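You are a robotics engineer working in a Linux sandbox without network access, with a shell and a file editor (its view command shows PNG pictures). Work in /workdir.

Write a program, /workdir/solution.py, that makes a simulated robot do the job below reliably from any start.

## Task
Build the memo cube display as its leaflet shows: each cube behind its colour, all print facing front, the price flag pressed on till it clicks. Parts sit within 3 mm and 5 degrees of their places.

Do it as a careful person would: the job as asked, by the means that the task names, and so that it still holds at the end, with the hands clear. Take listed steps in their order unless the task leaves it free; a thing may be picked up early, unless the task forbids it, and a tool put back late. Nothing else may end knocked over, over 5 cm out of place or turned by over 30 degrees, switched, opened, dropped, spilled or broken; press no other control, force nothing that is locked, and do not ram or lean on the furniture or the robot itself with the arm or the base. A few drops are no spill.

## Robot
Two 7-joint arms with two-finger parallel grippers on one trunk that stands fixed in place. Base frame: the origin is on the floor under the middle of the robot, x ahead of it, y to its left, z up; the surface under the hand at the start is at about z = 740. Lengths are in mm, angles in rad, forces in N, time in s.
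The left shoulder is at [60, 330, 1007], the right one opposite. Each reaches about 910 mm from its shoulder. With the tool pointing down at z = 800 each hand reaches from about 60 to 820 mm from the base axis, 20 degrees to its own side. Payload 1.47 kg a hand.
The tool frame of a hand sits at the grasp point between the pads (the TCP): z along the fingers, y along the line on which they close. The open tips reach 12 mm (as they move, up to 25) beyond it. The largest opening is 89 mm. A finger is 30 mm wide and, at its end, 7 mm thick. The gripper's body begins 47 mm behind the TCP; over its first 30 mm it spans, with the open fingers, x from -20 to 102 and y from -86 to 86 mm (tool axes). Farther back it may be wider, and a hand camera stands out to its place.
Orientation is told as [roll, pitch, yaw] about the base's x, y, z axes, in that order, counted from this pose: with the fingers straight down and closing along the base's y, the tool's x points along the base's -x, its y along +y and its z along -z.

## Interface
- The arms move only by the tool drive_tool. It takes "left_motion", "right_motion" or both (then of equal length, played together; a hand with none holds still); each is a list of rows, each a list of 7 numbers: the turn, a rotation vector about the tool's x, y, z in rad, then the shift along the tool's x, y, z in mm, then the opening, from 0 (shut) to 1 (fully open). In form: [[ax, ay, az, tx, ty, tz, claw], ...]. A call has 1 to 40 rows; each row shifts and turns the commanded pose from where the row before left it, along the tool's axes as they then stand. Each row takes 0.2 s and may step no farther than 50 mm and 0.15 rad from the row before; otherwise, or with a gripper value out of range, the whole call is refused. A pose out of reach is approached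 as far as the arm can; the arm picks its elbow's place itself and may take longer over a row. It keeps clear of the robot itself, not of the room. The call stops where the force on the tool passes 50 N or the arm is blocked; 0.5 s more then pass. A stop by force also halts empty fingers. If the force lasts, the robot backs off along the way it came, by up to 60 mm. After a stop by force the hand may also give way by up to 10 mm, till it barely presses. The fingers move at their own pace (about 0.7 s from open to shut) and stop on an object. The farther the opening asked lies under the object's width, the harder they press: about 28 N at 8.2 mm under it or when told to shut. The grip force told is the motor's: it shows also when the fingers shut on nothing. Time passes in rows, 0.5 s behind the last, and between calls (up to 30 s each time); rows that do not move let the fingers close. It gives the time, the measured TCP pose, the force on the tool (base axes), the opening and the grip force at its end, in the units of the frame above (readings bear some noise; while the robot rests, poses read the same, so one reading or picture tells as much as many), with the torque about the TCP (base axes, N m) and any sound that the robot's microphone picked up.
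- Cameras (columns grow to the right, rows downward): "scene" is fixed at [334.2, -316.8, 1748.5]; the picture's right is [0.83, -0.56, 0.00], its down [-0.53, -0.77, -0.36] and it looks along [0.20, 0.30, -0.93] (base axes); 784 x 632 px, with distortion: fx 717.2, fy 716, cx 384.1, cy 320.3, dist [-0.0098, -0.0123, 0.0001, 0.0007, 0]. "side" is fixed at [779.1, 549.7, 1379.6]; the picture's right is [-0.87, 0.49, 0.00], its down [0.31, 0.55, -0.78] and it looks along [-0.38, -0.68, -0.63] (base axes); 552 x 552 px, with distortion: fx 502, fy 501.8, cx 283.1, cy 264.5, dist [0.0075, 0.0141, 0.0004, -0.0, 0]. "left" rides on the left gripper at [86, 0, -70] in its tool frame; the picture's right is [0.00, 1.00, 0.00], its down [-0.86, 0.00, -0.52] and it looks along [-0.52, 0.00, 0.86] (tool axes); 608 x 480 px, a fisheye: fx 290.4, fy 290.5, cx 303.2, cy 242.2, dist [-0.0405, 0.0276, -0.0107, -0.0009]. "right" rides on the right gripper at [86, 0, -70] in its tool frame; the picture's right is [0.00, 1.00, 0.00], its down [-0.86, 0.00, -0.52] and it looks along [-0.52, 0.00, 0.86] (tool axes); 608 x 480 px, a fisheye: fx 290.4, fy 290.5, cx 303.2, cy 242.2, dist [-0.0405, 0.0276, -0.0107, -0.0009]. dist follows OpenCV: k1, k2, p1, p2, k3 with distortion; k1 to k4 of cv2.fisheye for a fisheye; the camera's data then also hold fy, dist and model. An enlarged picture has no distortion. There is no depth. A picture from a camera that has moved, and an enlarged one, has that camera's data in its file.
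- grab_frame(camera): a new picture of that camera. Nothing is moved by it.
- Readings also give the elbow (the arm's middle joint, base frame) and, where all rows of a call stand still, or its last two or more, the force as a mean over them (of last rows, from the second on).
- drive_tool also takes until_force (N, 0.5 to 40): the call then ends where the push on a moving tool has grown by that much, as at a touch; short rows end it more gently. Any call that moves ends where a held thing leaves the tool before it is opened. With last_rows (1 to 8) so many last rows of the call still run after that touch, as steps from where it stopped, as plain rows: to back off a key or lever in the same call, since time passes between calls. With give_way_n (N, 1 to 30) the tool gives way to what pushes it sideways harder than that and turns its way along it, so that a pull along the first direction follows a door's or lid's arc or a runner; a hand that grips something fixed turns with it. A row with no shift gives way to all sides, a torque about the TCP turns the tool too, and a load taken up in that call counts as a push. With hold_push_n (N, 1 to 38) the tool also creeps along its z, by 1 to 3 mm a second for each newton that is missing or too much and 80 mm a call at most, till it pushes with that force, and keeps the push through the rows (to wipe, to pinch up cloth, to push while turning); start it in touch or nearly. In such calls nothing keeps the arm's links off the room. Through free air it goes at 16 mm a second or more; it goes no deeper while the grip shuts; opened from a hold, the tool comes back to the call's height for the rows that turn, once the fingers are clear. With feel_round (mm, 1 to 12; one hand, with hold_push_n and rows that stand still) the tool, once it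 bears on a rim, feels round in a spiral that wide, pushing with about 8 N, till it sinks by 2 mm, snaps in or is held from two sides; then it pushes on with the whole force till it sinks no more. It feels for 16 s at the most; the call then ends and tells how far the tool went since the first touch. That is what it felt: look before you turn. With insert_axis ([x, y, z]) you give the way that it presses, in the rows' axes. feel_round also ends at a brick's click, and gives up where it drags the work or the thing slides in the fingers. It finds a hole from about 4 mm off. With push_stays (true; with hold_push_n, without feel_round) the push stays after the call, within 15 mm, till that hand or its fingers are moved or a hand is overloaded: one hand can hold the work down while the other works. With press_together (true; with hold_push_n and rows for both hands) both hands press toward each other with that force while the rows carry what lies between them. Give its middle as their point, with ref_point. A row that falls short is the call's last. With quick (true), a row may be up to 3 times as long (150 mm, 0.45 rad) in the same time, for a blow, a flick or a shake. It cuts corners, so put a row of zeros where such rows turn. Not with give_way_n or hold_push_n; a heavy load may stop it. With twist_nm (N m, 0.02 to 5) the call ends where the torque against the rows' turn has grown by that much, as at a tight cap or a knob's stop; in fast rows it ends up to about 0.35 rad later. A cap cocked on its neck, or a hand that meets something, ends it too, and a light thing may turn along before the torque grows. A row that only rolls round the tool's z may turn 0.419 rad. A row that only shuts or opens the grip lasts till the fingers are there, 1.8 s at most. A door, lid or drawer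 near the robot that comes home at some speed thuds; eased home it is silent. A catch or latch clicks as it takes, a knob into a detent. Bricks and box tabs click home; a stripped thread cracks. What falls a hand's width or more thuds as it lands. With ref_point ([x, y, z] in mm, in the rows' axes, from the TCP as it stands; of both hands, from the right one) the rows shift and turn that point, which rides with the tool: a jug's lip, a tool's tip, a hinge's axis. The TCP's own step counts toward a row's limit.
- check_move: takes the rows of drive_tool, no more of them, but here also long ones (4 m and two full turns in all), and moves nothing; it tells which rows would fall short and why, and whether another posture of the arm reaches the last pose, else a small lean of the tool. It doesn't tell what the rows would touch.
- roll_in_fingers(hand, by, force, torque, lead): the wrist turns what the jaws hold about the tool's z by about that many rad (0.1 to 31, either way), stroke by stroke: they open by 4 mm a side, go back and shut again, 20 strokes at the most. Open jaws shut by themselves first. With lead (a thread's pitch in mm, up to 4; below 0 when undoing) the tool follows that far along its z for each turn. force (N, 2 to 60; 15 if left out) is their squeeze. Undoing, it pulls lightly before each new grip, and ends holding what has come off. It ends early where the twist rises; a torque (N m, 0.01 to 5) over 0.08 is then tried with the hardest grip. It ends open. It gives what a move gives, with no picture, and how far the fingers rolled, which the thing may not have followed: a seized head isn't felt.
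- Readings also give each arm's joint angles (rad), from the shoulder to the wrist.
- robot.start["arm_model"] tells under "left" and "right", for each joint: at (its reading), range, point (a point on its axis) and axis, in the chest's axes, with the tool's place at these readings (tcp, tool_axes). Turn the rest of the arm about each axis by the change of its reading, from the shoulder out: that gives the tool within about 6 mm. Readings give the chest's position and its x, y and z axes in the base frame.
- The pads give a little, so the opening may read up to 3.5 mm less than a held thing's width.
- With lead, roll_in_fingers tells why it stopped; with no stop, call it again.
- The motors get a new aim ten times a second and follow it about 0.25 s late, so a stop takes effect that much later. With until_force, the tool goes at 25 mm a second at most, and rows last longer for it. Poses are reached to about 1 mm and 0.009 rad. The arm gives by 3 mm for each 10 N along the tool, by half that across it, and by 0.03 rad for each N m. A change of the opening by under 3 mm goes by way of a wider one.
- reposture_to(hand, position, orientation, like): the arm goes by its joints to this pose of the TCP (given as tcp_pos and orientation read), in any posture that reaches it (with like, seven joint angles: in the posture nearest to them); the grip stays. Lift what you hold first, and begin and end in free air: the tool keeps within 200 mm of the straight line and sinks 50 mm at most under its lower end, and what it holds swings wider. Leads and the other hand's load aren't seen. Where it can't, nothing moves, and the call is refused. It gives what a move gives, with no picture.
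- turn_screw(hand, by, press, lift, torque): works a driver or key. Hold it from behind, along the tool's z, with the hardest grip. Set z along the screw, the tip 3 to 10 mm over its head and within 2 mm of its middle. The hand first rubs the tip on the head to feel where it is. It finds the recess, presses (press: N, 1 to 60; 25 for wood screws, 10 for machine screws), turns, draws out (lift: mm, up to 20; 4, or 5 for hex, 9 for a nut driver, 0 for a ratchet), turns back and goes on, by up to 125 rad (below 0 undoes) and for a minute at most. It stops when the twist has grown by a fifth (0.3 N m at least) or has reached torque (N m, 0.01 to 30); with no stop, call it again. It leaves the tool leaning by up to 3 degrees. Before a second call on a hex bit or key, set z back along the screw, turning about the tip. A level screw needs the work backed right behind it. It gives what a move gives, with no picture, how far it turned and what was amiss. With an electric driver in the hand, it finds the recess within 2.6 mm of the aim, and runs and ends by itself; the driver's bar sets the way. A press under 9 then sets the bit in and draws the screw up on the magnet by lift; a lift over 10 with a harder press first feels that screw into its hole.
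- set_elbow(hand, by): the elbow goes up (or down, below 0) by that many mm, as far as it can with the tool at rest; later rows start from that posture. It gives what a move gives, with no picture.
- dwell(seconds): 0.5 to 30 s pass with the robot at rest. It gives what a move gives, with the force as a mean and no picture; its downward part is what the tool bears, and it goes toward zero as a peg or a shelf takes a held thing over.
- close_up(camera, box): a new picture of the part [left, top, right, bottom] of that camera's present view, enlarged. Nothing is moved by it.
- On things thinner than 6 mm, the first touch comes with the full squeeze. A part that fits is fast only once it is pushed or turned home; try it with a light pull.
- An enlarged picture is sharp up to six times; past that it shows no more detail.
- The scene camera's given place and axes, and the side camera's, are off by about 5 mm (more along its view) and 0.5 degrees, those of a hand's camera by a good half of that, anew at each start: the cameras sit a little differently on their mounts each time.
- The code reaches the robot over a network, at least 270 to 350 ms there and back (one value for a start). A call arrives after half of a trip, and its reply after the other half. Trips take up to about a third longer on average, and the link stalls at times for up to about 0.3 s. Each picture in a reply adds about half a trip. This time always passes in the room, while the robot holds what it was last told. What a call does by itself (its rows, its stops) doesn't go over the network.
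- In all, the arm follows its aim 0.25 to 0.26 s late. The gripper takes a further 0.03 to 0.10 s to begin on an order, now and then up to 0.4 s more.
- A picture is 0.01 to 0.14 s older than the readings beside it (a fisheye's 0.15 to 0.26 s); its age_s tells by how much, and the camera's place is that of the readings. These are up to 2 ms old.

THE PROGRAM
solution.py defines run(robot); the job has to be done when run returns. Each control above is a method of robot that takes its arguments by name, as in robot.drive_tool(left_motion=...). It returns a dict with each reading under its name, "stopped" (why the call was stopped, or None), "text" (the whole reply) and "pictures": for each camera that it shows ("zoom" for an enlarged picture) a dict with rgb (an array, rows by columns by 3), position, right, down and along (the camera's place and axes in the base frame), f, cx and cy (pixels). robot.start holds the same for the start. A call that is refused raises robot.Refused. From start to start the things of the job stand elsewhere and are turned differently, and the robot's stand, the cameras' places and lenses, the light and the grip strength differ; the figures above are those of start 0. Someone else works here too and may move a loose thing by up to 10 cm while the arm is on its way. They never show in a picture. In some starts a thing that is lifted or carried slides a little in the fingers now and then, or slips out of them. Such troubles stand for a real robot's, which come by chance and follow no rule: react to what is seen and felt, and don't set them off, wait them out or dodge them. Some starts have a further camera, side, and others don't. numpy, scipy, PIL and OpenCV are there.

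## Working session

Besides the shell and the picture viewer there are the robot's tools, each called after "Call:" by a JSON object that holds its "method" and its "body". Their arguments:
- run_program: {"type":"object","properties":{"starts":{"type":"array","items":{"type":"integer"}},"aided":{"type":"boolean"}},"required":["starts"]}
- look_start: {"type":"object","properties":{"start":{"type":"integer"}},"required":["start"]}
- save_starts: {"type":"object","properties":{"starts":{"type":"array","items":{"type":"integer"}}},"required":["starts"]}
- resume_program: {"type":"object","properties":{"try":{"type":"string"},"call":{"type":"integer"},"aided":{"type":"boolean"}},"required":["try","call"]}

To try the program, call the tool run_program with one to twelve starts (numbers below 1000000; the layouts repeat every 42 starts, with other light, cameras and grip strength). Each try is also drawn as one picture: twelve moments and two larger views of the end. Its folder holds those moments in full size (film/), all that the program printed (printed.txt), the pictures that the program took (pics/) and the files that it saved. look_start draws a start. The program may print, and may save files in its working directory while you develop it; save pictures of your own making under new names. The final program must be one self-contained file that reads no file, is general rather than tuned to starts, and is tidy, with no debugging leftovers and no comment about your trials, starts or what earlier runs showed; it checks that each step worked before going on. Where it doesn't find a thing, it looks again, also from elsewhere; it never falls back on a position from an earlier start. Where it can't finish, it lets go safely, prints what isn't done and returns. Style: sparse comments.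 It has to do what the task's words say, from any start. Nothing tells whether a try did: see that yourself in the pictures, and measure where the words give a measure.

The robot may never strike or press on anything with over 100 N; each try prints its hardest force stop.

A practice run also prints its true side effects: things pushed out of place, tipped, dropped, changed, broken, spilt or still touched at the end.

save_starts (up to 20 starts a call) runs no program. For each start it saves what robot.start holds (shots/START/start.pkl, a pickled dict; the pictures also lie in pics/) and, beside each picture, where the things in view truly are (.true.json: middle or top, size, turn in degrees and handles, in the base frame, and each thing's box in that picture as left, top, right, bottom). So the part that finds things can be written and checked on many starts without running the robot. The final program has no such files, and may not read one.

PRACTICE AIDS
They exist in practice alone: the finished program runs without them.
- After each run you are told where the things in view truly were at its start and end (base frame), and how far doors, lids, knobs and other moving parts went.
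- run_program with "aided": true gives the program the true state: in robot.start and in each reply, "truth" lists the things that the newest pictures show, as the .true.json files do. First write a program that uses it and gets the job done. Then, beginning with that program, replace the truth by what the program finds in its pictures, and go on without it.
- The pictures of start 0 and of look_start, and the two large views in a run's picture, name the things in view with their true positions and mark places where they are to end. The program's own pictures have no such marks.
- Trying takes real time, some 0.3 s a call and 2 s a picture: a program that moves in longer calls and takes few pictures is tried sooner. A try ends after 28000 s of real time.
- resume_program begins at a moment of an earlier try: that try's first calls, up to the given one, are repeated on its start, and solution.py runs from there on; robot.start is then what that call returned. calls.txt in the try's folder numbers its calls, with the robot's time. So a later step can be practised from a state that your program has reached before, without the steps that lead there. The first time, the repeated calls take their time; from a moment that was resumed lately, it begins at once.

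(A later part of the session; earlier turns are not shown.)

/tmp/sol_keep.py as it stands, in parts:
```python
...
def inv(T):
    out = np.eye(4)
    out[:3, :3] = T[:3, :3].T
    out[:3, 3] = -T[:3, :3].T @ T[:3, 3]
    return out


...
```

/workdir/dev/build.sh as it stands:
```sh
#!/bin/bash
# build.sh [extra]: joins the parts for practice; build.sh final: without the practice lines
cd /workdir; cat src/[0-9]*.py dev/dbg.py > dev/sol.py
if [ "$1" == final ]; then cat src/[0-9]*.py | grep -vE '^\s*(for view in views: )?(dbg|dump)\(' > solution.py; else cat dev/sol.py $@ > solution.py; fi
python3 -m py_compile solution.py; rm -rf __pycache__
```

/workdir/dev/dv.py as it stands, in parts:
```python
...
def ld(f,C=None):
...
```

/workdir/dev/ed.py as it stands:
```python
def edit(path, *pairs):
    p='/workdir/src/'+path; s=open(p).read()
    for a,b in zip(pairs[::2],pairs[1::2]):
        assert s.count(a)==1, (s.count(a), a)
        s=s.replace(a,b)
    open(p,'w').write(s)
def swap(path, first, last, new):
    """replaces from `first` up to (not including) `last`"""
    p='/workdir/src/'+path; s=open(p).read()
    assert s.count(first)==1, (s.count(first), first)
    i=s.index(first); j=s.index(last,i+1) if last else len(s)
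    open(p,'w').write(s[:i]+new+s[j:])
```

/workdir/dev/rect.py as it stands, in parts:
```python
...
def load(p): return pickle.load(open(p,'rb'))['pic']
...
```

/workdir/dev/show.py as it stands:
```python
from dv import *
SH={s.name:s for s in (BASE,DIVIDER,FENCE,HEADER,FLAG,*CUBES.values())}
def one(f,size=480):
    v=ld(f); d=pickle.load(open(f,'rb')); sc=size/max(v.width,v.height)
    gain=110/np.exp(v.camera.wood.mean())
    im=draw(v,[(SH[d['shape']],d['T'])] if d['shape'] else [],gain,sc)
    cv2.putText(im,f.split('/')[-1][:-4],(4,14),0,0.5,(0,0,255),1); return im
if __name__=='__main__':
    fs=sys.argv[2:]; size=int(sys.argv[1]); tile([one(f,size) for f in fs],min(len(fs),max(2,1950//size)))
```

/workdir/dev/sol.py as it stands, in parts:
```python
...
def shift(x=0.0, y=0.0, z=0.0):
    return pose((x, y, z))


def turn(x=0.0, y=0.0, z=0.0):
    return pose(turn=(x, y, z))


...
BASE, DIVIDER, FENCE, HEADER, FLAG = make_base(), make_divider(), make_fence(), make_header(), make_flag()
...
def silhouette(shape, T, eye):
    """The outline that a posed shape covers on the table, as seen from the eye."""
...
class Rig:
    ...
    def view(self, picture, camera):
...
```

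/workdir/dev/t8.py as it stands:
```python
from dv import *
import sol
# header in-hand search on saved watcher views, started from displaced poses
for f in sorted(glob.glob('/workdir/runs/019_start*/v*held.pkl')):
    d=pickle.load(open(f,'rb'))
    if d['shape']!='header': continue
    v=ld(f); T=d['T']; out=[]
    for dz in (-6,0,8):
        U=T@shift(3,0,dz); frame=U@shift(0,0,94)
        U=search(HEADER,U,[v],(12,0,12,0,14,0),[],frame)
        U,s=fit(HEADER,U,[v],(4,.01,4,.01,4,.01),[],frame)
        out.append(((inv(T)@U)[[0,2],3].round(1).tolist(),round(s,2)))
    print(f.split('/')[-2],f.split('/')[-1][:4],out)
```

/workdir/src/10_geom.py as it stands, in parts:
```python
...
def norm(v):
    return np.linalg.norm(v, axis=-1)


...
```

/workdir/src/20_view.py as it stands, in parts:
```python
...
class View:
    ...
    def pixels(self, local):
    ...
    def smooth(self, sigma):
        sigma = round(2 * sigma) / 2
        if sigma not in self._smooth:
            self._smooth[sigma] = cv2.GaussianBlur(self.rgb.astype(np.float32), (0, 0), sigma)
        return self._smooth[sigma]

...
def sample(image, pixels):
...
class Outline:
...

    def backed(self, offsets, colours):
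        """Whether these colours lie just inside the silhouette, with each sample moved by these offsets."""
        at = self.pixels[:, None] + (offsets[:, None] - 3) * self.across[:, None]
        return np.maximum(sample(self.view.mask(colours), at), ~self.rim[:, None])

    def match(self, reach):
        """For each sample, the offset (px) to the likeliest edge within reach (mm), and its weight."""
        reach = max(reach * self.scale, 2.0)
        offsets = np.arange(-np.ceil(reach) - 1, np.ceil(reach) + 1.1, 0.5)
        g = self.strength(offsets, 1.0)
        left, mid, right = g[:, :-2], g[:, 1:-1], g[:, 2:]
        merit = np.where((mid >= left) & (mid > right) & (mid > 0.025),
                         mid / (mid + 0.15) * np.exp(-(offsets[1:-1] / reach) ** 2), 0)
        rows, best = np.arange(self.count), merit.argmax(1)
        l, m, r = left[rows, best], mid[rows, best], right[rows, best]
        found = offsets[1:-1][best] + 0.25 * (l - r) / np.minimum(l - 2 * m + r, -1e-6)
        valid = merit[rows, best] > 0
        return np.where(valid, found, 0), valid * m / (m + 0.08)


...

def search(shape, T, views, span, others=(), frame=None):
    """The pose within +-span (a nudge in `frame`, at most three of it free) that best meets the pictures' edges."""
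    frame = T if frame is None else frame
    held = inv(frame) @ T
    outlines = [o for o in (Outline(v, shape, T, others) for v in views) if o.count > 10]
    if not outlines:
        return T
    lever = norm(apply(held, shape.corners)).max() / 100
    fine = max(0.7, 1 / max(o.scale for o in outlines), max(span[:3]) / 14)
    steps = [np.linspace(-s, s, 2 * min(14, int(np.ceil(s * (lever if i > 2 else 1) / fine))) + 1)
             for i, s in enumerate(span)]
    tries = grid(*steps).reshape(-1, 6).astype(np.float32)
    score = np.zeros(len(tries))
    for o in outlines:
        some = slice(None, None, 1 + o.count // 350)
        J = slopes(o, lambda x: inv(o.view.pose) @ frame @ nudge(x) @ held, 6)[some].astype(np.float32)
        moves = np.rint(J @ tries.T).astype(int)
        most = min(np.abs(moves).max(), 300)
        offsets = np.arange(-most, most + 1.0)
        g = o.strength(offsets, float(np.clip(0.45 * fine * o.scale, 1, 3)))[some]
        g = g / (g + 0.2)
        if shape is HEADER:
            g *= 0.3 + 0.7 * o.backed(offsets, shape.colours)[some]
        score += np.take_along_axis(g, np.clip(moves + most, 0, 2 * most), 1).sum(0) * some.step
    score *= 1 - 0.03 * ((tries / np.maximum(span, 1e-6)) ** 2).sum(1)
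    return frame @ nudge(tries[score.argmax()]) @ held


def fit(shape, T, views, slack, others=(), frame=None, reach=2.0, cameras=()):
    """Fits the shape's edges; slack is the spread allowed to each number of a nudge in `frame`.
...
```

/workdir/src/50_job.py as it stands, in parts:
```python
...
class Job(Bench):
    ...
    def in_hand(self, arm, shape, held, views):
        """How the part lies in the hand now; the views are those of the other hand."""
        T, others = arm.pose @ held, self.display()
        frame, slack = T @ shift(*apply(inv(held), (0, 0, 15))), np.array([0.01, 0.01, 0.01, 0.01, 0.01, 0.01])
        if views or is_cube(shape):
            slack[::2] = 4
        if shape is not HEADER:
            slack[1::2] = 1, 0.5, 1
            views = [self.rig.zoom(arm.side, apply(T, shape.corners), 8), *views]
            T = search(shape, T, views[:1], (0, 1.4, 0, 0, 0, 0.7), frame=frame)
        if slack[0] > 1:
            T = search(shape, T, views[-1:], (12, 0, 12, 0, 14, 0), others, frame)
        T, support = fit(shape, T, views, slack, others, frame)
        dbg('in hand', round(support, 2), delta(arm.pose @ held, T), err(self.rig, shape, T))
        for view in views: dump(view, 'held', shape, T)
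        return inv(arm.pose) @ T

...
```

View /workdir/runs/019_start11/film.png

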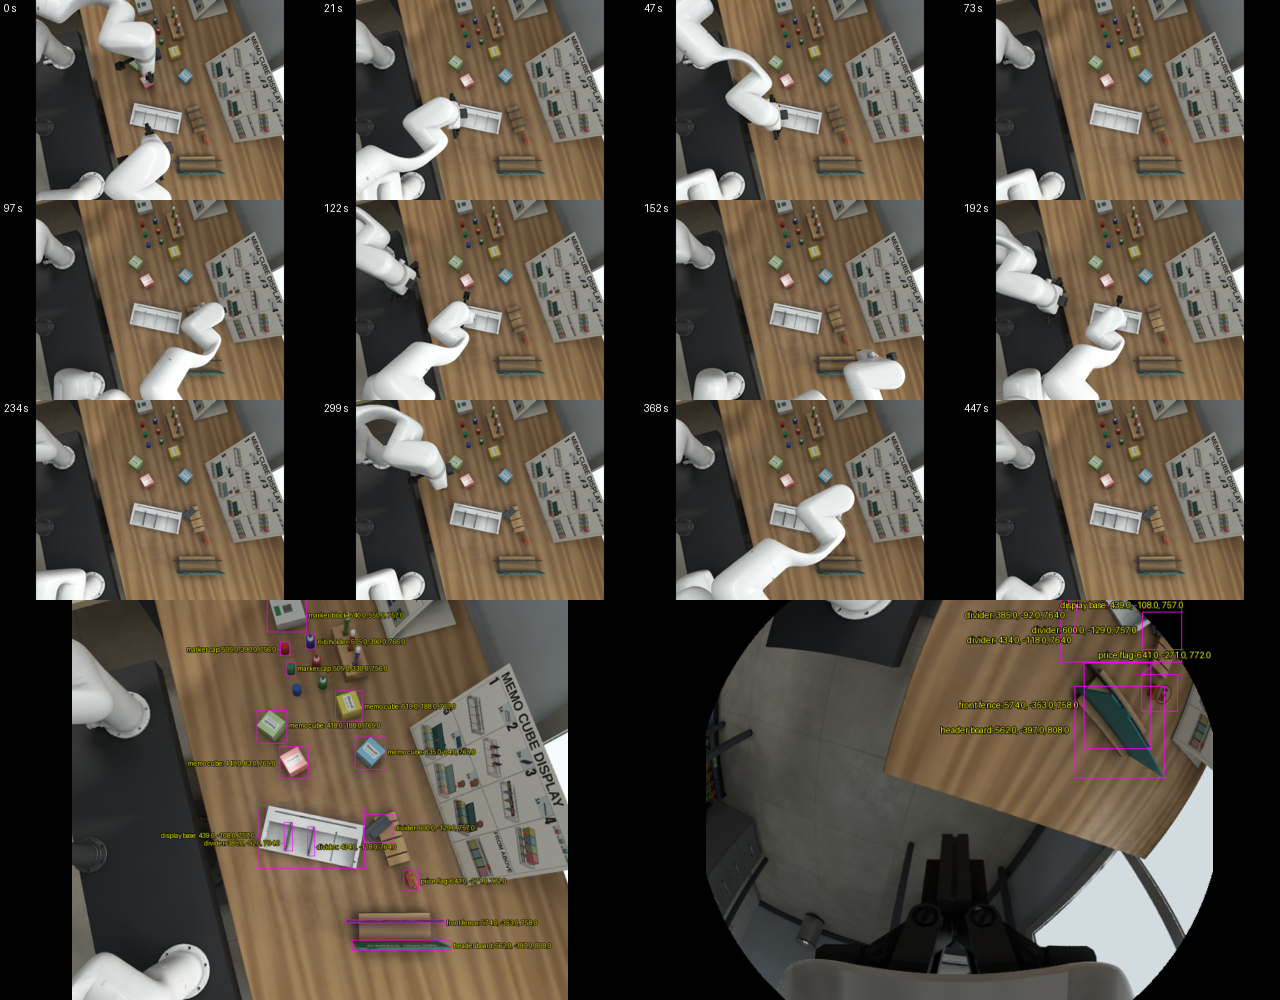

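```bash
cd /workdir && python3 - <<'E'
import re,glob,numpy as np
for f in sorted(glob.glob('runs/01[4-9]_start*/log.txt')):
    part=None
    for l in open(f):
        m=re.search(r'==== (.*) \d+',l)
        if m: part=m.group(1)
        m=re.search(r'in hand (\S+) \[(.*?)\] \[(.*?)\] (.*)',l)
        if m:
            d=np.array(m.group(2).split(),float); r=np.array(m.group(3).split(),float)
            if abs(d[[0,2]]).max()>2.5 or abs(r[1])>2.5: print(f.split('/')[1],part,m.group(1),d,r,m.group(4))
E
python3 dev/show.py 620 $(ls runs/019_start24/v*held.pkl | tail -3); dev/lg 019_start24 | tail -42 | head -24
```

```text
014_start9 fence 0.75 [ 2.55  2.34 -6.16] [ 0.5  -3.61 -0.27] err [2.3, -0.2, 0.2] -0 tilt 4
015_start0 header 0.84 [7.34 0.36 1.51] [ 0.24 -4.8   0.05] err [-0.6, -1.8, 0.3] 0 tilt 7
015_start0 header 0.66 [-8.94 -0.58 -1.4 ] [-0.32  1.7  -0.1 ] err [0.6, -9.1, -1.0] 0 tilt 2
015_start1 fence 0.82 [ 3.48 -1.63  0.24] [-0.33  0.15 -0.17] err [1.7, -0.7, 0.2] -0 tilt 0
015_start1 header 0.79 [ 2.58 -1.73 -0.27] [-0.15 -0.08 -0.18] err [2.2, -0.1, -0.7] 0 tilt 0
015_start1 header 0.64 [ 0.73 -1.3  -2.52] [-0.32 -0.14  0.07] err [2.6, -0.3, -2.7] 0 tilt 0
015_start1 header 0.4 [ 7.83  1.34 -5.1 ] [ 0.07 -0.03  0.05] err [9.2, 2.6, -7.9] 0 tilt 0
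015_start2 divider 0.86 [-0.27 -2.01 -3.94] [ 0.19  0.02 -0.17] err [1.0, 1.1, 0.5] -0 tilt 0
015_start34 fence 0.94 [ 1.14 -1.43 -4.66] [ 0.77 -2.17 -0.11] err [0.3, 1.3, -0.1] -0 tilt 2
015_start34 yellow cube 1.0 [ 1.71 -1.23 -8.67] [0.12 0.14 0.12] err [-0.8, 1.0, -0.5] -0 tilt 1
015_start36 fence 0.77 [ 0.67 -0.47  4.73] [-0.16 -3.04  0.08] err [-0.1, 1.4, 0.0] 0 tilt 3
015_start36 yellow cube 1.0 [-0.89  0.21 -2.74] [-0.07 -1.1   0.06] err [-0.5, 2.3, -0.6] 0 tilt 0
015_start36 blue cube 0.31 [-8.09  0.43  8.31] [0.04 9.31 0.35] err [-2.7, 5.0, -0.0] 0 tilt 42
015_start38 divider 0.7 [ 3.51 -1.13  0.09] [ 0.05  0.18 -0.59] err [2.7, -1.7, 0.6] -0 tilt 0
015_start38 divider 0.72 [ 3.79 -1.13  0.08] [ 0.02  0.25 -0.5 ] err [2.2, -0.9, 0.0] -1 tilt 0
015_start38 divider 0.88 [ 3.2  -0.55 -2.39] [-0.06  0.27 -0.74] err [2.5, -1.3, -0.3] -1 tilt 0
015_start38 blue cube 0.87 [-2.12 -1.34 -2.76] [0.07 0.82 0.05] err [1.4, 0.3, 0.1] -0 tilt 0
015_start38 header 0.71 [ -0.62  -2.36 -10.59] [-0.26  0.66 -0.69] err [2.0, -0.8, 0.4] -0 tilt 0
015_start5 pink cube 0.97 [ 2.55 -0.63  0.55] [-0.67 -1.22  0.65] err [-0.4, -1.2, -0.2] 0 tilt 1
015_start5 header 0.73 [ 2.6  -1.28  0.05] [-0.1  -0.15 -0.1 ] err [-0.6, -2.3, -0.4] 0 tilt 0
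015_start7 header 0.39 [5.04 0.6  1.12] [ 0.08  0.17 -0.38] err [-5.2, -3.4, -0.5] -1 tilt 0
015_start9 blue cube 1.0 [ 2.1 -0.5 -9.7] [-0.48 -0.83 -0.13] err [1.6, -2.1, -0.1] 0 tilt 2
017_start2 yellow cube 0.93 [ 0.26 -0.38 -4.31] [-0.04 -0.39  0.05] err [-0.2, -1.1, -0.7] 0 tilt 0
017_start2 flag 0.34 [ 1.56 -0.    1.09] [-0.01 -5.01 -0.08] err [-0.2, 1.4, -1.5] -0 tilt 5
017_start38 green cube 0.98 [-0.49  0.33 -7.78] [-0.03 -1.1  -0.32] err [-0.0, 1.4, -0.6] 0 tilt 1
017_start38 header 0.61 [ 0.61 -0.   -6.91] [-0.   -0.47  0.  ] err [-0.1, 0.4, 0.1] 0 tilt 1
017_start38 header 0.49 [ 0.42 -0.   -8.62] [ 0.   -0.24  0.  ] err [0.1, 0.1, -8.4] -0 tilt 0
017_start38 header 0.48 [-0.46 -0.   -6.17] [-0.    0.17  0.  ] err [-0.1, 0.4, -13.8] 0 tilt 0
017_start38 header 0.45 [ 0.83 -0.   -7.38] [-0.   -0.28  0.  ] err [-0.5, 1.0, -21.6] 0 tilt 0
017_start5 flag 0.51 [ 2.13  0.53 -3.43] [-0.03  0.6  -0.07] err [1.9, -2.3, -3.7] -0 tilt 0
019_start10 divider 0.79 [-0.13  0.07 -4.24] [ 0.26 -0.83  0.1 ] err [-0.1, 0.1, 1.1] -0 tilt 1
019_start10 divider 0.76 [ 0.75  0.61 -3.23] [ 0.09 -0.07  0.11] err [-1.3, -0.6, -0.1] 0 tilt 0
019_start10 divider 0.76 [ 0.67 -0.09 -3.44] [ 0.15 -1.11 -0.17] err [-0.3, 0.3, 0.7] -0 tilt 1
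019_start10 fence 0.73 [ 2.02  0.08 -8.68] [-0.18 -5.22 -0.1 ] err [0.2, -0.1, 0.8] -0 tilt 5
019_start10 flag 0.61 [ 0.91 -0.51 -1.54] [-0.18  4.12  0.11] err [-0.6, -3.5, -2.2] -0 tilt 1
019_start11 divider 0.71 [ 0.12  0.37 -3.13] [ 0.   -0.73  0.17] err [-0.0, -0.3, 0.3] 0 tilt 1
019_start15 flag 0.45 [ 2.03 -0.2  -2.8 ] [-0.33  2.79 -0.33] err [-0.1, -3.0, -2.7] -1 tilt 0
019_start15 flag 0.53 [0.1  0.08 3.18] [-0.12  1.19  0.05] err [-0.0, -4.5, -2.9] 0 tilt 4
019_start23 flag 0.45 [ 1.6   0.02 -1.52] [ 0.03  2.84 -0.22] err [0.1, -2.8, -2.3] -0 tilt 0
019_start24 header 0.72 [ 0.09 -0.   -8.39] [-0.    0.06  0.  ] err [0.9, 0.1, -8.4] 0 tilt 1
019_start24 header 0.73 [-0.36 -0.   -9.9 ] [-0.   -0.02 -0.  ] err [0.2, 0.5, -17.9] 0 tilt 1
019_start24 header 0.69 [ -0.58  -0.   -10.  ] [-0.    0.35 -0.  ] err [-0.4, -0.2, -27.6] -0 tilt 0
019_start24 header 0.72 [-0.46  0.   -9.  ] [ 0.    0.07 -0.  ] err [-0.4, 0.4, -8.2] 0 tilt 0
019_start24 header 0.73 [ -0.27  -0.   -10.52] [-0.    0.17 -0.  ] err [-0.6, 0.3, -19.0] 0 tilt 0
019_start24 header 0.73 [  1.07  -0.   -11.07] [-0.    0.08  0.  ] err [0.9, -0.7, -30.3] 0 tilt 0
019_start24 header 0.75 [ -0.81  -0.   -10.18] [0.   0.13 0.  ] err [-0.6, -0.0, -9.9] 0 tilt 1
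019_start24 header 0.77 [  0.81  -0.   -11.04] [-0.    0.01  0.  ] err [0.3, -0.6, -20.1] -0 tilt 0
019_start24 header 0.73 [ 0.2  -0.   -9.07] [-0.    0.19  0.  ] err [0.9, -0.0, -29.4] 0 tilt 1
019_start37 divider 0.83 [ 0.25  0.74 -3.86] [0.08 0.6  0.08] err [0.5, -1.1, 0.3] 0 tilt 0
019_start37 yellow cube 0.99 [ 0.39  0.03 -6.22] [-0.02  1.05  0.41] err [-0.2, -0.9, -0.2] 1 tilt 1
019_start6 blue cube 0.96 [ 0.72  0.02 -7.65] [-0.39 -1.23  0.39] err [0.6, -0.7, -0.9] 0 tilt 1
019_start6 header 0.64 [-1.12 -0.   -3.69] [-0.   -0.05 -0.  ] err [0.1, 0.7, -0.4] 0 tilt 1
[434] base left 0.94 0.94 [-0.49  0.44 -0.4 ] [0.02 0.04 0.19]
[434] in hand 0.73 [  1.07  -0.   -11.07] [-0.    0.08  0.  ] err [0.9, -0.7, -30.3] 0 tilt 0
[438]   peck (0, 0) [[2.2, -0.2, 19.4], [2.2, -0.1, 24.7]] False [-0.78 -0.83  0.1 ] [ 0.01 -0.03  0.01] 
[440]   peck (0, 0) [[1.7, 0.5, 13.6], [1.6, 0.6, 20.6]] False [-1.22 -0.88 -0.3 ] [ 0.01  0.01 -0.04] 
[442]   peck (0, 0) [[1.3, 0.0, -5.2], [1.3, 0.1, -3.7]] False [ 0.2   0.24 -0.9 ] [ 0.03 -0.04  0.02] 
[442] TROUBLE the header met no seat
[446] TROUBLE the header was put back
[450] ==== header 856
[460] facing header [0.52 0.04]
[460] inspect header 0.9 err [0.8, 0.3, 1.0] 0 tilt 3
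[461] options [((0.0), 'r', [0.0, 0.0, 109.0], (-0.0)), ((0.0), 'r', [0.0, 0.0, 109.0], (3.1)), ((3.0), 'r', [4.0, 0.0, 111.0], (-0.0))]
[463] check 0.87 [ 0.2   0.46 -0.04] [-0.    0.01  0.04]
[468] check 0.97 [ 0.3  -0.06 -0.04] [ 0.   -0.02 -0.01]
[469] grip 2.7 24.8 [ 0.4 -0.2  0.2] [-0.21  0.89 -0.35] [ 0.13  0.3  -0.16]
[470] carry 818
[472] post 1.2 [638. 280. 984.] -2.09 25
[474] base right 0.69 0.77 [ 0.   -0.03  0.15] [-0.    0.01  0.03]
[475] base left 0.94 0.94 [-0.68  1.05 -0.57] [0.01 0.03 0.15]
[475] in hand 0.75 [ -0.81  -0.   -10.18] [0.   0.13 0.  ] err [-0.6, -0.0, -9.9] 0 tilt 1
[481]   peck (0, 0) [[2.2, -0.6, 19.4], [2.1, -1.1, 25.4]] False [-0.02 -0.72 -0.5 ] [-0.02  0.02 -0.02] 
[483]   peck (0, 0) [[-0.0, 0.1, 13.3], [-0.1, -0.4, 19.3]] False [ 0.25 -0.79 -1.1 ] [-0.02 -0.02  0.03] 
[485]   peck (0, 0) [[-0.9, -1.1, -4.5], [-0.9, -0.2, -5.6]] False [ 0.28  0.88 -0.5 ] [ 0.01 -0.01  0.01] 
[485] TROUBLE the header met no seat
[485] carry 815
```

View /workdir/out/a.png

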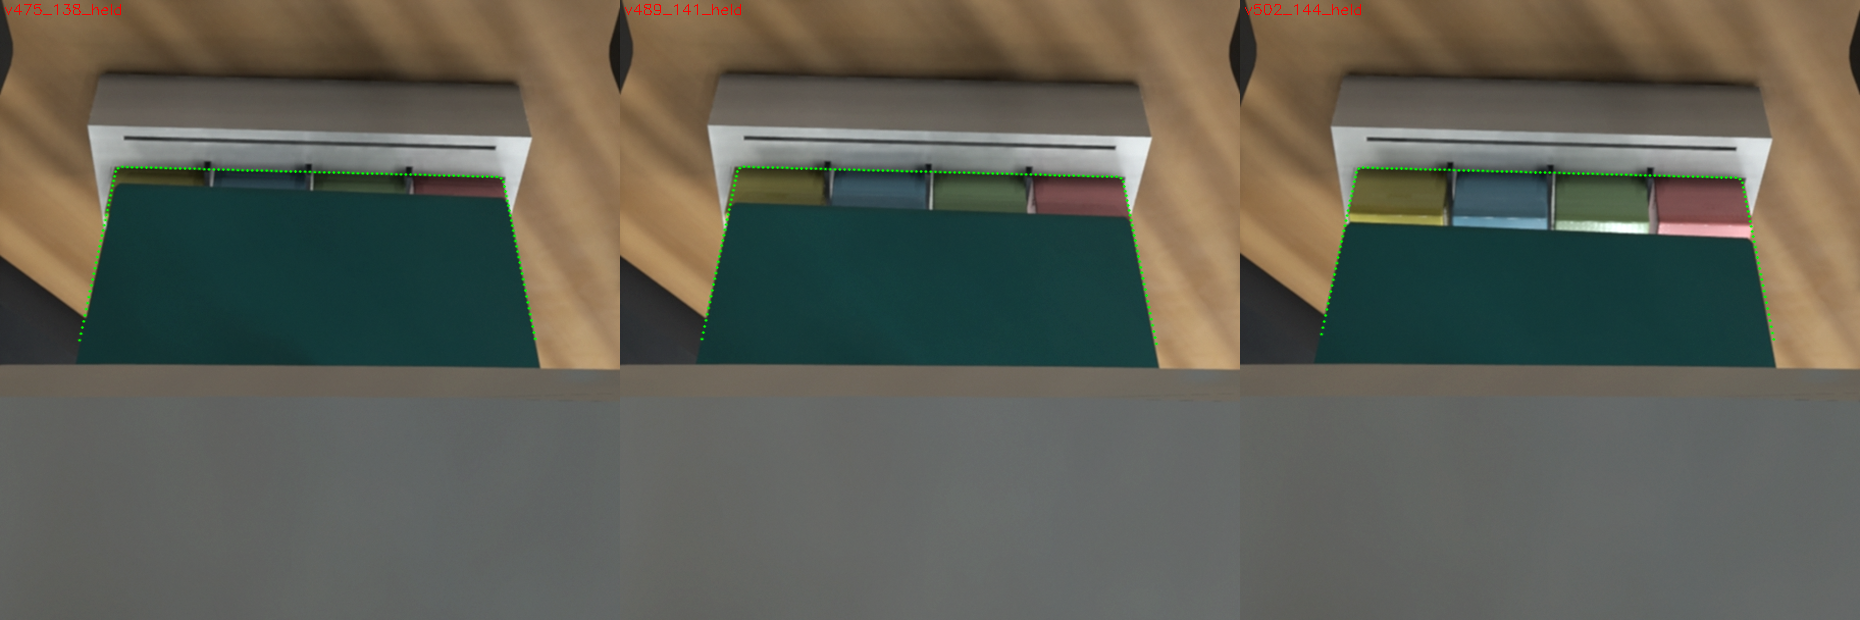

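```bash
cd /workdir/dev && python3 - <<'E'
from ed import *
swap('20_view.py','    def backed(','    def match(', '''    def border(self, offsets):
        """How plainly the shape's own colour ends at these offsets across each sample of its silhouette."""
        def tint(offsets):
            d = np.log(sample(self.view.smooth(1), self.pixels[:, None] + offsets[:, None] * self.across[:, None]) + 4)
            return np.stack([d[..., 0] - d[..., 1], d[..., 2] - d[..., 1], 0.3 * d.mean(-1)], -1)

        own = np.median(tint(np.linspace(-30, -14, 5) * self.scale).reshape(-1, 3), axis=0)
        inner, outer = (np.exp(-(norm(tint(offsets + side) - own) / 0.17) ** 2) for side in (-2.5, 2.5))
        return np.maximum(inner - outer, 0) * self.rim[:, None]

''')
edit('20_view.py','''            g *= 0.3 + 0.7 * o.backed(offsets, shape.colours)[some]''','''            g = 0.3 * g + o.border(offsets)[some]''')
E
cd .. && dev/build.sh && cd dev && sed -i 's/for dz in (-6,0,8):/for dz in ((-2,4,12,19) if "start24" in f else (-8,0,8)):/' t8.py && python3 t8.py; python3 show.py 380 $(for s in 4 6 8 10 12 14 15 23 37; do grep -l header ../runs/019_start$s/v*held.pkl | head -1; done); mv out/a.png ../out/a.png 2>/dev/null
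```

```text
019_start10 v390 [([0.0, 0.0], np.float64(0.94)), ([0.0, 0.0], np.float64(0.95)), ([0.0, 0.0], np.float64(0.94))]
019_start12 v350 [([0.0, 0.9], np.float64(0.53)), ([0.0, 0.0], np.float64(0.92)), ([-0.0, 0.0], np.float64(0.92))]
019_start14 v369 [([0.0, -0.0], np.float64(0.77)), ([-0.0, -0.0], np.float64(0.77)), ([0.0, -0.0], np.float64(0.77))]
019_start15 v370 [([0.0, 0.0], np.float64(0.78)), ([-0.0, 3.7], np.float64(0.37)), ([-0.0, 3.7], np.float64(0.36))]
019_start23 v370 [([0.0, -0.0], np.float64(0.91)), ([0.2, 2.8], np.float64(0.54)), ([0.1, 1.1], np.float64(0.56))]
019_start24 v341 [([0.4, 8.1], np.float64(0.76)), ([0.4, 8.1], np.float64(0.75)), ([0.4, 8.1], np.float64(0.75)), ([0.4, 8.1], np.float64(0.75))]
019_start24 v351 [([0.0, -0.0], np.float64(0.73)), ([1.0, 17.4], np.float64(0.82)), ([1.0, 17.4], np.float64(0.82)), ([1.0, 17.4], np.float64(0.82))]
019_start24 v366 [([-0.0, 0.0], np.float64(0.68)), ([-0.0, -0.0], np.float64(0.68)), ([-0.7, 23.9], np.float64(0.41)), ([0.8, 27.4], np.float64(0.83))]
019_start24 v408 [([0.2, 8.8], np.float64(0.78)), ([0.2, 8.8], np.float64(0.79)), ([0.2, 8.8], np.float64(0.79)), ([0.2, 8.8], np.float64(0.78))]
019_start24 v421 [([-0.0, -0.0], np.float64(0.73)), ([0.0, -0.0], np.float64(0.73)), ([1.0, 19.2], np.float64(0.82)), ([1.0, 19.2], np.float64(0.82))]
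019_start24 v434 [([0.0, 0.0], np.float64(0.73)), ([-0.0, 0.0], np.float64(0.73)), ([0.0, -0.0], np.float64(0.73)), ([0.2, 30.1], np.float64(0.85))]
019_start24 v475 [([1.4, 10.0], np.float64(0.8)), ([1.4, 10.0], np.float64(0.8)), ([1.4, 10.0], np.float64(0.8)), ([1.4, 10.0], np.float64(0.8))]
019_start24 v489 [([0.0, -0.0], np.float64(0.77)), ([0.0, -0.0], np.float64(0.76)), ([0.4, 20.1], np.float64(0.82)), ([0.4, 20.1], np.float64(0.82))]
019_start24 v502 [([0.0, -0.0], np.float64(0.73)), ([0.0, -0.0], np.float64(0.73)), ([0.0, -0.0], np.float64(0.73)), ([0.3, 29.8], np.float64(0.84))]
019_start37 v346 [([-0.0, 0.0], np.float64(0.77)), ([-0.0, 0.0], np.float64(0.77)), ([-0.0, 0.0], np.float64(0.77))]
019_start4 v425 [([-0.0, -0.0], np.float64(0.71)), ([-0.0, -0.0], np.float64(0.72)), ([-0.0, -0.0], np.float64(0.72))]
019_start6 v429 [([1.4, 0.0], np.float64(0.77)), ([1.4, 0.0], np.float64(0.76)), ([1.4, 0.0], np.float64(0.77))]
019_start8 v683 [([0.6, 0.0], np.float64(0.72)), ([0.6, 0.0], np.float64(0.71)), ([0.5, -0.0], np.float64(0.71))]
```

```bash
cd /workdir && python3 dev/show.py 620 runs/019_start12/v350*held.pkl runs/019_start15/v370*held.pkl runs/019_start23/v370*held.pkl
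```

```text
(no output)
```

View /workdir/out/a.png

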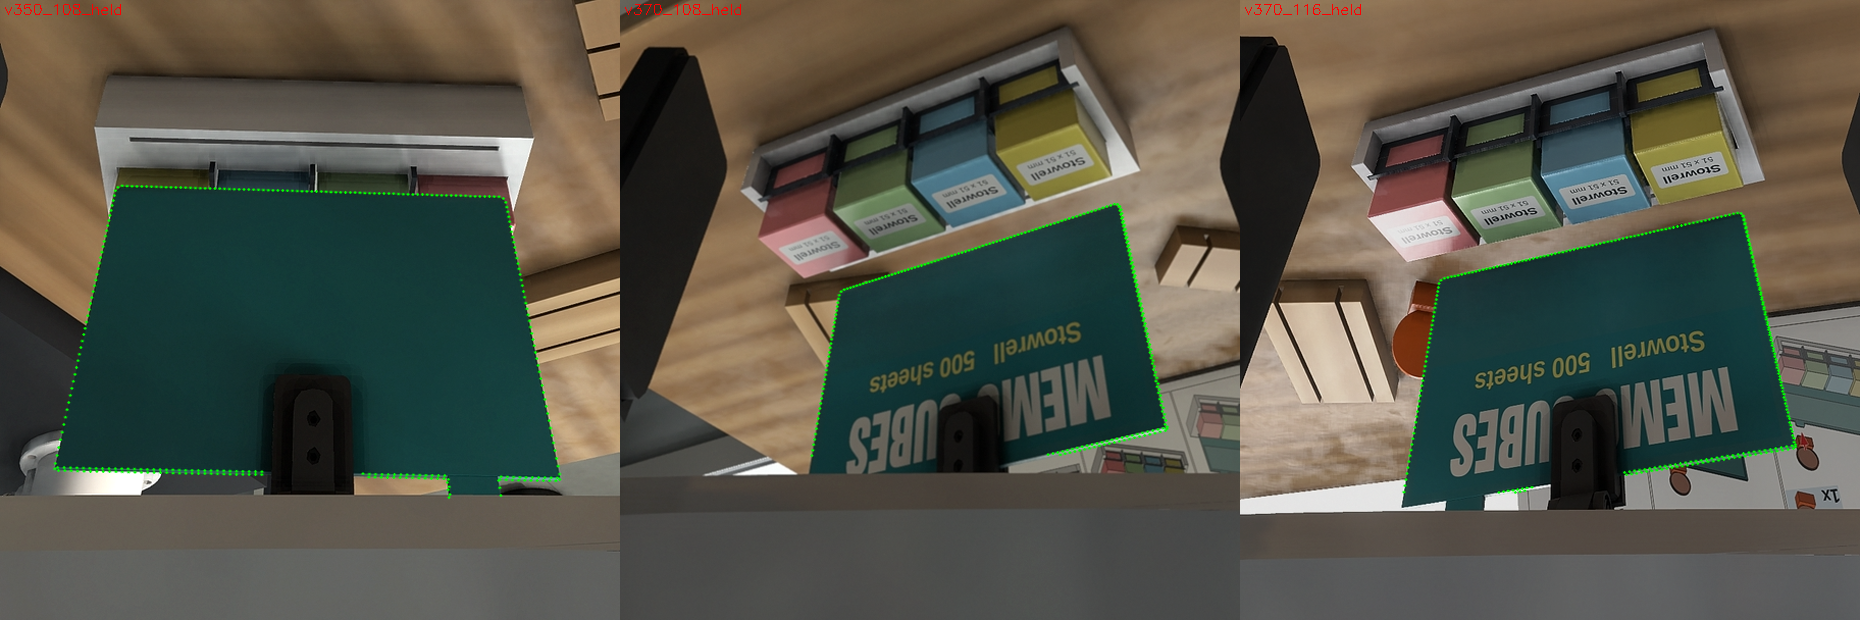

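```bash
cd /workdir/dev && python3 - <<'E'
from ed import *
edit('20_view.py','''        inner, outer = (np.exp(-(norm(tint(offsets + side) - own) / 0.17) ** 2) for side in (-2.5, 2.5))
''','''        inner, outer = (np.exp(-(norm(tint(offsets + mm * self.scale) - own) / 0.2) ** 2) for mm in (-1.7, 1.7))
''', "            g = 0.3 * g + o.border(offsets)[some]","            g = 0.5 * g + o.border(offsets)[some]")
E
cd .. && dev/build.sh && cd dev && cat > t8.py <<'E'
from dv import *
import sol
# header in-hand search on saved watcher views, started from displaced poses
TRUE={'v341':8.4,'v351':17.9,'v366':27.6,'v408':8.2,'v421':19,'v434':30.3,'v475':9.9,'v489':20.1,'v502':29.4}
for f in sorted(glob.glob('/workdir/runs/019_start*/v*held.pkl')):
    d=pickle.load(open(f,'rb'))
    if d['shape']!='header': continue
    v=ld(f); T=d['T']; out=[]
    if 'start24' in f: T=T@shift(z=TRUE[f.split('/')[-1][:4]])
    for dx,dz,ry in ((3,-8,0),(0,0,0),(-3,9,0.05),(0,5,-0.08)):
        U=T@shift(dx,0,dz+94)@turn(y=ry)@shift(z=-94); frame=U@shift(0,0,94)
        U=search(HEADER,U,[v],(12,0,12,0,14,0),[],frame); U1=U
        U=search(HEADER,U,[v],(3,0,3,0,3,0),[],frame)
        U,s=fit(HEADER,U,[v],(4,.01,4,.01,4,.01),[],frame)
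        out.append(f'{(inv(T)@U1)[[0,2],3].round(1)}{(inv(T)@U)[[0,2],3].round(1)} {s:.2f}')
    print(f.split('/')[-2],f.split('/')[-1][:4],*out)
E
python3 t8.py
```

```text
019_start10 v390 [-0.5  1.4][0. 0.] 0.95 [0.9 0.9][0. 0.] 0.95 [0.  1.1][-0.  0.] 0.95 [0.3 0.7][0. 0.] 0.95
019_start12 v350 [ 0.4 -0.3][-0. -0.] 0.92 [ 0. -0.][-0. -0.] 0.92 [-0.9  0.3][-0. -0.] 0.92 [ 0.4 -0.1][-0. -0.] 0.92
019_start14 v369 [-0.4 -0.3][ 0. -0.] 0.77 [ 0. -0.][ 0. -0.] 0.77 [-0.9 -0.5][-0. -0.] 0.77 [ 0.4 -0.1][-0. -0.] 0.77
019_start15 v370 [-0.5  3.1][-0.  0.] 0.78 [0.9 0.9][0. 0.] 0.78 [0.  1.1][-0. -0.] 0.78 [ 1.4 -0.1][0. 0.] 0.78
019_start23 v370 [0.5 0.6][ 0. -0.] 0.91 [ 0.  -0.9][ 0. -0.] 0.92 [0.1 0.3][ 0. -0.] 0.92 [ 0.5 -0.2][ 0. -0.] 0.92
019_start24 v341 [0.5 1.4][ 0.4 -0.3] 0.75 [-0.   1.7][ 0.4 -0.3] 0.75 [0.2 2. ][ 0.4 -0.3] 0.75 [1.2 1.6][ 0.4 -0.3] 0.75
019_start24 v351 [1.4 1.4][ 1.  -0.5] 0.82 [0.9 1.7][ 1.  -0.5] 0.82 [0.1 1.2][ 1.  -0.5] 0.82 [1.2 1.6][ 1.  -0.5] 0.82
019_start24 v366 [0.5 0.6][ 0.8 -0.2] 0.83 [0.9 0.9][ 0.8 -0.2] 0.84 [0.1 0.3][ 0.8 -0.2] 0.84 [1.3 0.7][ 0.8 -0.2] 0.83
019_start24 v408 [0.5 2.3][0.2 0.6] 0.79 [0.9 2.6][0.2 0.6] 0.78 [0.2 2. ][0.2 0.6] 0.79 [0.2 1.7][0.2 0.6] 0.78
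019_start24 v421 [1.4 2.3][1.  0.2] 0.82 [0.9 2.6][1.  0.2] 0.82 [0.2 2. ][1.  0.2] 0.82 [1.1 2.4][1.  0.2] 0.82
019_start24 v434 [-0.3  0.6][ 0.2 -0.2] 0.85 [0.1 0.9][ 0.2 -0.2] 0.85 [-0.8  0.4][ 0.2 -0.2] 0.85 [0.4 0.7][ 0.2 -0.2] 0.85
019_start24 v475 [2.3 2.3][1.4 0.1] 0.80 [1.8 2.6][1.4 0.1] 0.80 [0.2 2. ][1.4 0.1] 0.80 [1.2 1.6][1.4 0.1] 0.80
019_start24 v489 [0.6 2.3][0.4 0. ] 0.82 [0.1 2.6][0.4 0. ] 0.82 [-0.7  2.1][0.4 0. ] 0.82 [0.3 2.4][0.4 0. ] 0.82
019_start24 v502 [0.5 1.4][0.3 0.4] 0.84 [1.  1.7][0.3 0.4] 0.84 [-0.7  1.2][0.3 0.4] 0.84 [0.4 1.5][0.3 0.4] 0.84
019_start37 v346 [-0.5  1.4][0. 0.] 0.77 [0.  0.9][-0.  0.] 0.77 [-0.9  1.1][-0.  0.] 0.77 [0.3 0.7][0. 0.] 0.77
019_start4 v425 [-0.5 -0.3][-0. -0.] 0.72 [-0. -0.][-0.  0.] 0.71 [-1.  -0.6][-0.  0.] 0.71 [ 0.4 -0.1][-0.  0.] 0.70
019_start6 v429 [1.3 3.1][1.4 0. ] 0.77 [1.7 1.7][1.4 0. ] 0.76 [0.8 1. ][1.4 0. ] 0.77 [2.  1.7][1.4 0. ] 0.77
019_start8 v683 [1.4 2.3][-0.  0.] 0.70 [0.9 1.7][-0.  0.] 0.70 [0.  1.1][-0.  0.] 0.70 [0.3 0.7][0. 0.] 0.70
```

```bash
cd /workdir/dev && python3 - <<'E'
from ed import *
edit('20_view.py',"def search(shape, T, views, span, others=(), frame=None):","def search(shape, T, views, span, others=(), frame=None, by_colour=False):",
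"        if shape is HEADER:\n","        if by_colour:\n")
edit('50_job.py',"""        if slack[0] > 1:
            T = search(shape, T, views[-1:], (12, 0, 12, 0, 14, 0), others, frame)
""","""        for span in ((12, 0, 12, 0, 14, 0), (3, 0, 3, 0, 3, 0)) * int(slack[0] > 1):
            T = search(shape, T, views[-1:], span, others, frame, by_colour=shape is HEADER)
""")
E
cd .. && dev/build.sh; for s in 10 15 23 12; do dev/lg 019_start$s 170 | sed -n '/==== flag/,$p' | grep -E "inspect|in hand|board|peck|placed"; done; python3 dev/show.py 480 $(ls runs/019_start10/v*held.pkl | tail -2) $(ls runs/019_start15/v*held.pkl | tail -2) $(ls runs/019_start23/v*held.pkl | tail -2) $(ls runs/019_start12/v*held.pkl | tail -2)
```

```text
[408] inspect flag 0.82 err [-0.5, -0.1, 0.3] 1 tilt 0
[424] in hand 0.61 [ 0.91 -0.51 -1.54] [-0.18  4.12  0.11] err [-0.6, -3.5, -2.2] -0 tilt 1
[424] board 0.81 [-0.68  0.52  0.29] [1.91 0.01 0.02]
[430]   peck (0, 0) [[0.2, 1.2, 14.4], [0.2, 1.2, 14.4]] True [-0.15 -0.6   0.42] [ 0.01  0.05 -0.01] 
[432]   peck (0.8, 0) [[0.6, 2.8, 14.3], [0.6, 2.8, 14.2]] True [-0.48 -0.19  1.41] [ 0.   -0.02 -0.04] 
[434]   peck (-0.8, 0) [[0.6, 1.1, 14.1], [0.6, 1.1, 14.1]] True [-0.31  0.21  1.09] [0.03 0.02 0.01] 
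[436]   peck (0, 0.8) [[1.1, 1.1, 14.1], [1.1, 1.1, 14.1]] True [ 0.27 -0.85  0.83] [-0.05 -0.01  0.  ] 
[438]   peck (0, -0.8) [[-0.6, 0.9, 14.2], [-0.6, 0.9, 14.1]] True [-0.15 -0.56  1.72] [-0.01  0.02 -0.02] 
[440]   peck (1.6, 0) [[0.6, 2.3, 14.1], [0.6, 2.3, 14.0]] True [ 0.33 -0.22  1.81] [-0.02 -0.01  0.  ] 
[442]   peck (-1.6, 0) [[0.6, -1.2, 14.2], [0.6, -1.2, 14.1]] True [-0.89  1.18  1.16] [ 0.01 -0.01  0.  ] 
[444]   peck (0.8, 1) [[1.6, 2.4, 14.2], [1.6, 2.5, 14.1]] True [-0.16 -0.47  1.42] [-0.01  0.02  0.03] 
[446]   peck (-0.8, -1) [[1.2, 0.3, 10.8], [1.2, 0.3, 11.1]] True [ 2.05  0.64 -0.53] [-0.02 -0.11  0.  ] 
[448]   peck (-0.8, 1) [[2.3, -0.0, 7.6], [2.3, -0.1, 7.7]] False [ 1.33 -0.28  0.51] [ 0.01 -0.03  0.  ] 
[450]   peck (0, 0) [[2.5, 2.2, 5.7], [2.5, 2.0, 4.9]] True [ 1.04 -1.66  1.95] [-0.26  0.24  0.06] heard: snap
[457] placed 0.74 [0.32 0.29 0.02] [ 0.33 -0.46  0.56] err [-0.2, -0.6, 0.5] 0 tilt 0
[390] inspect flag 0.81 err [-0.8, 0.1, 0.7] -0 tilt 0
[406] in hand 0.45 [ 2.03 -0.2  -2.8 ] [-0.33  2.79 -0.33] err [-0.1, -3.0, -2.7] -1 tilt 0
[406] board 0.78 [0.77 0.07 0.17] [-0.12  0.05 -0.04]
[410]   peck (0, 0) [[-0.9, -0.1, 6.5], [-0.9, 0.0, 6.6]] False [ 0.2  -0.09  0.2 ] [-0.02 -0.01 -0.04] 
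[412]   peck (0, 0) [[-3.0, 4.6, 2.2], [-3.0, 4.9, 2.4]] False [-2.31 -1.78 24.2 ] [-0.05 -0.24 -0.01] 
[414]   peck (0.8, 0) [[1.6, 1.6, -4.3], [1.6, 1.9, -4.2]] False [-2.39  0.04 18.1 ] [-0.05  0.28  0.  ] 
[418] in hand 0.53 [0.1  0.08 3.18] [-0.12  1.19  0.05] err [-0.0, -4.5, -2.9] 0 tilt 4
[418] board 0.25 [-0.04  0.02  0.03] [-0.    0.    0.07]
[422]   peck (0, 0) [[-0.8, -0.0, 18.0], [-0.8, 0.2, 18.0]] True [ 0.08 -1.8   2.4 ] [-0.21 -0.28  0.09] 
[424]   peck (0.8, 0) [[-1.0, 0.4, 18.4], [-1.0, 0.6, 18.1]] True [ 1.19 -2.06  2.69] [-0.25 -0.26  0.06] 
[426]   peck (-0.8, 0) [[-1.5, 0.0, 18.8], [-1.5, 0.2, 18.1]] True [ 0.42 -0.49  2.1 ] [-0.22 -0.24  0.05] 
[428]   peck (0, 0.8) [[-1.7, -1.5, 5.1], [-1.8, -1.5, 3.6]] True [0.59 0.22 0.3 ] [-0.11  0.07  0.07] 
[430]   peck (0, 0) [[2.8, 1.1, -1.6], [2.8, 1.0, -3.8]] True [ 1.13 -0.76  1.8 ] [-0.19  0.22  0.06] 
[436] placed 0.69 [-0.12  0.45  0.39] [ 0.67 -0.84  0.81] err [-0.5, 1.0, 0.7] 1 tilt 0
[389] inspect flag 0.77 err [-0.0, -0.5, 0.1] -0 tilt 0
[405] in hand 0.45 [ 1.6   0.02 -1.52] [ 0.03  2.84 -0.22] err [0.1, -2.8, -2.3] -0 tilt 0
[405] board 0.83 [ 0.05 -0.02  0.43] [ 0.05 -0.    0.02]
[410]   peck (0, 0) [[1.2, 0.3, 6.9], [1.2, 0.1, 6.9]] False [0.72 0.24 0.5 ] [-0.02  0.02  0.  ] 
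[412]   peck (0, 0) [[0.6, 2.3, -1.3], [0.6, 2.2, -1.9]] False [ 2.67 -2.99 15.39] [-0.34  0.29  0.06] heard: snap
[417] placed 0.73 [-0.43  0.24  0.25] [ 0.36 -0.37  0.39] err [0.4, -0.9, 0.0] 0 tilt 0
[371] inspect flag 0.8 err [-0.2, 0.3, 1.1] 1 tilt 0
[387] in hand 0.61 [-0.01  0.63 -0.07] [-0.43 -0.89  0.23] err [0.6, 0.4, 0.2] -0 tilt 1
[387] board 0.92 [ 0.16 -0.33  0.14] [-1.7  -0.05 -0.06]
[392]   peck (0, 0) [[0.3, 0.3, 5.8], [0.3, 0.3, 5.8]] False [ 0.11 -0.16 -0.31] [-0.03 -0.04 -0.01] 
[394]   peck (0, 0) [[0.0, 1.5, 0.3], [0.0, 1.5, 0.9]] False [ 0.54 -2.73 14.92] [-0.3  -0.07  0.05] heard: snap
[399] placed 0.76 [-0.19  0.1   0.31] [ 0.45 -0.48  0.09] err [0.6, -0.0, 0.3] 0 tilt 0
```

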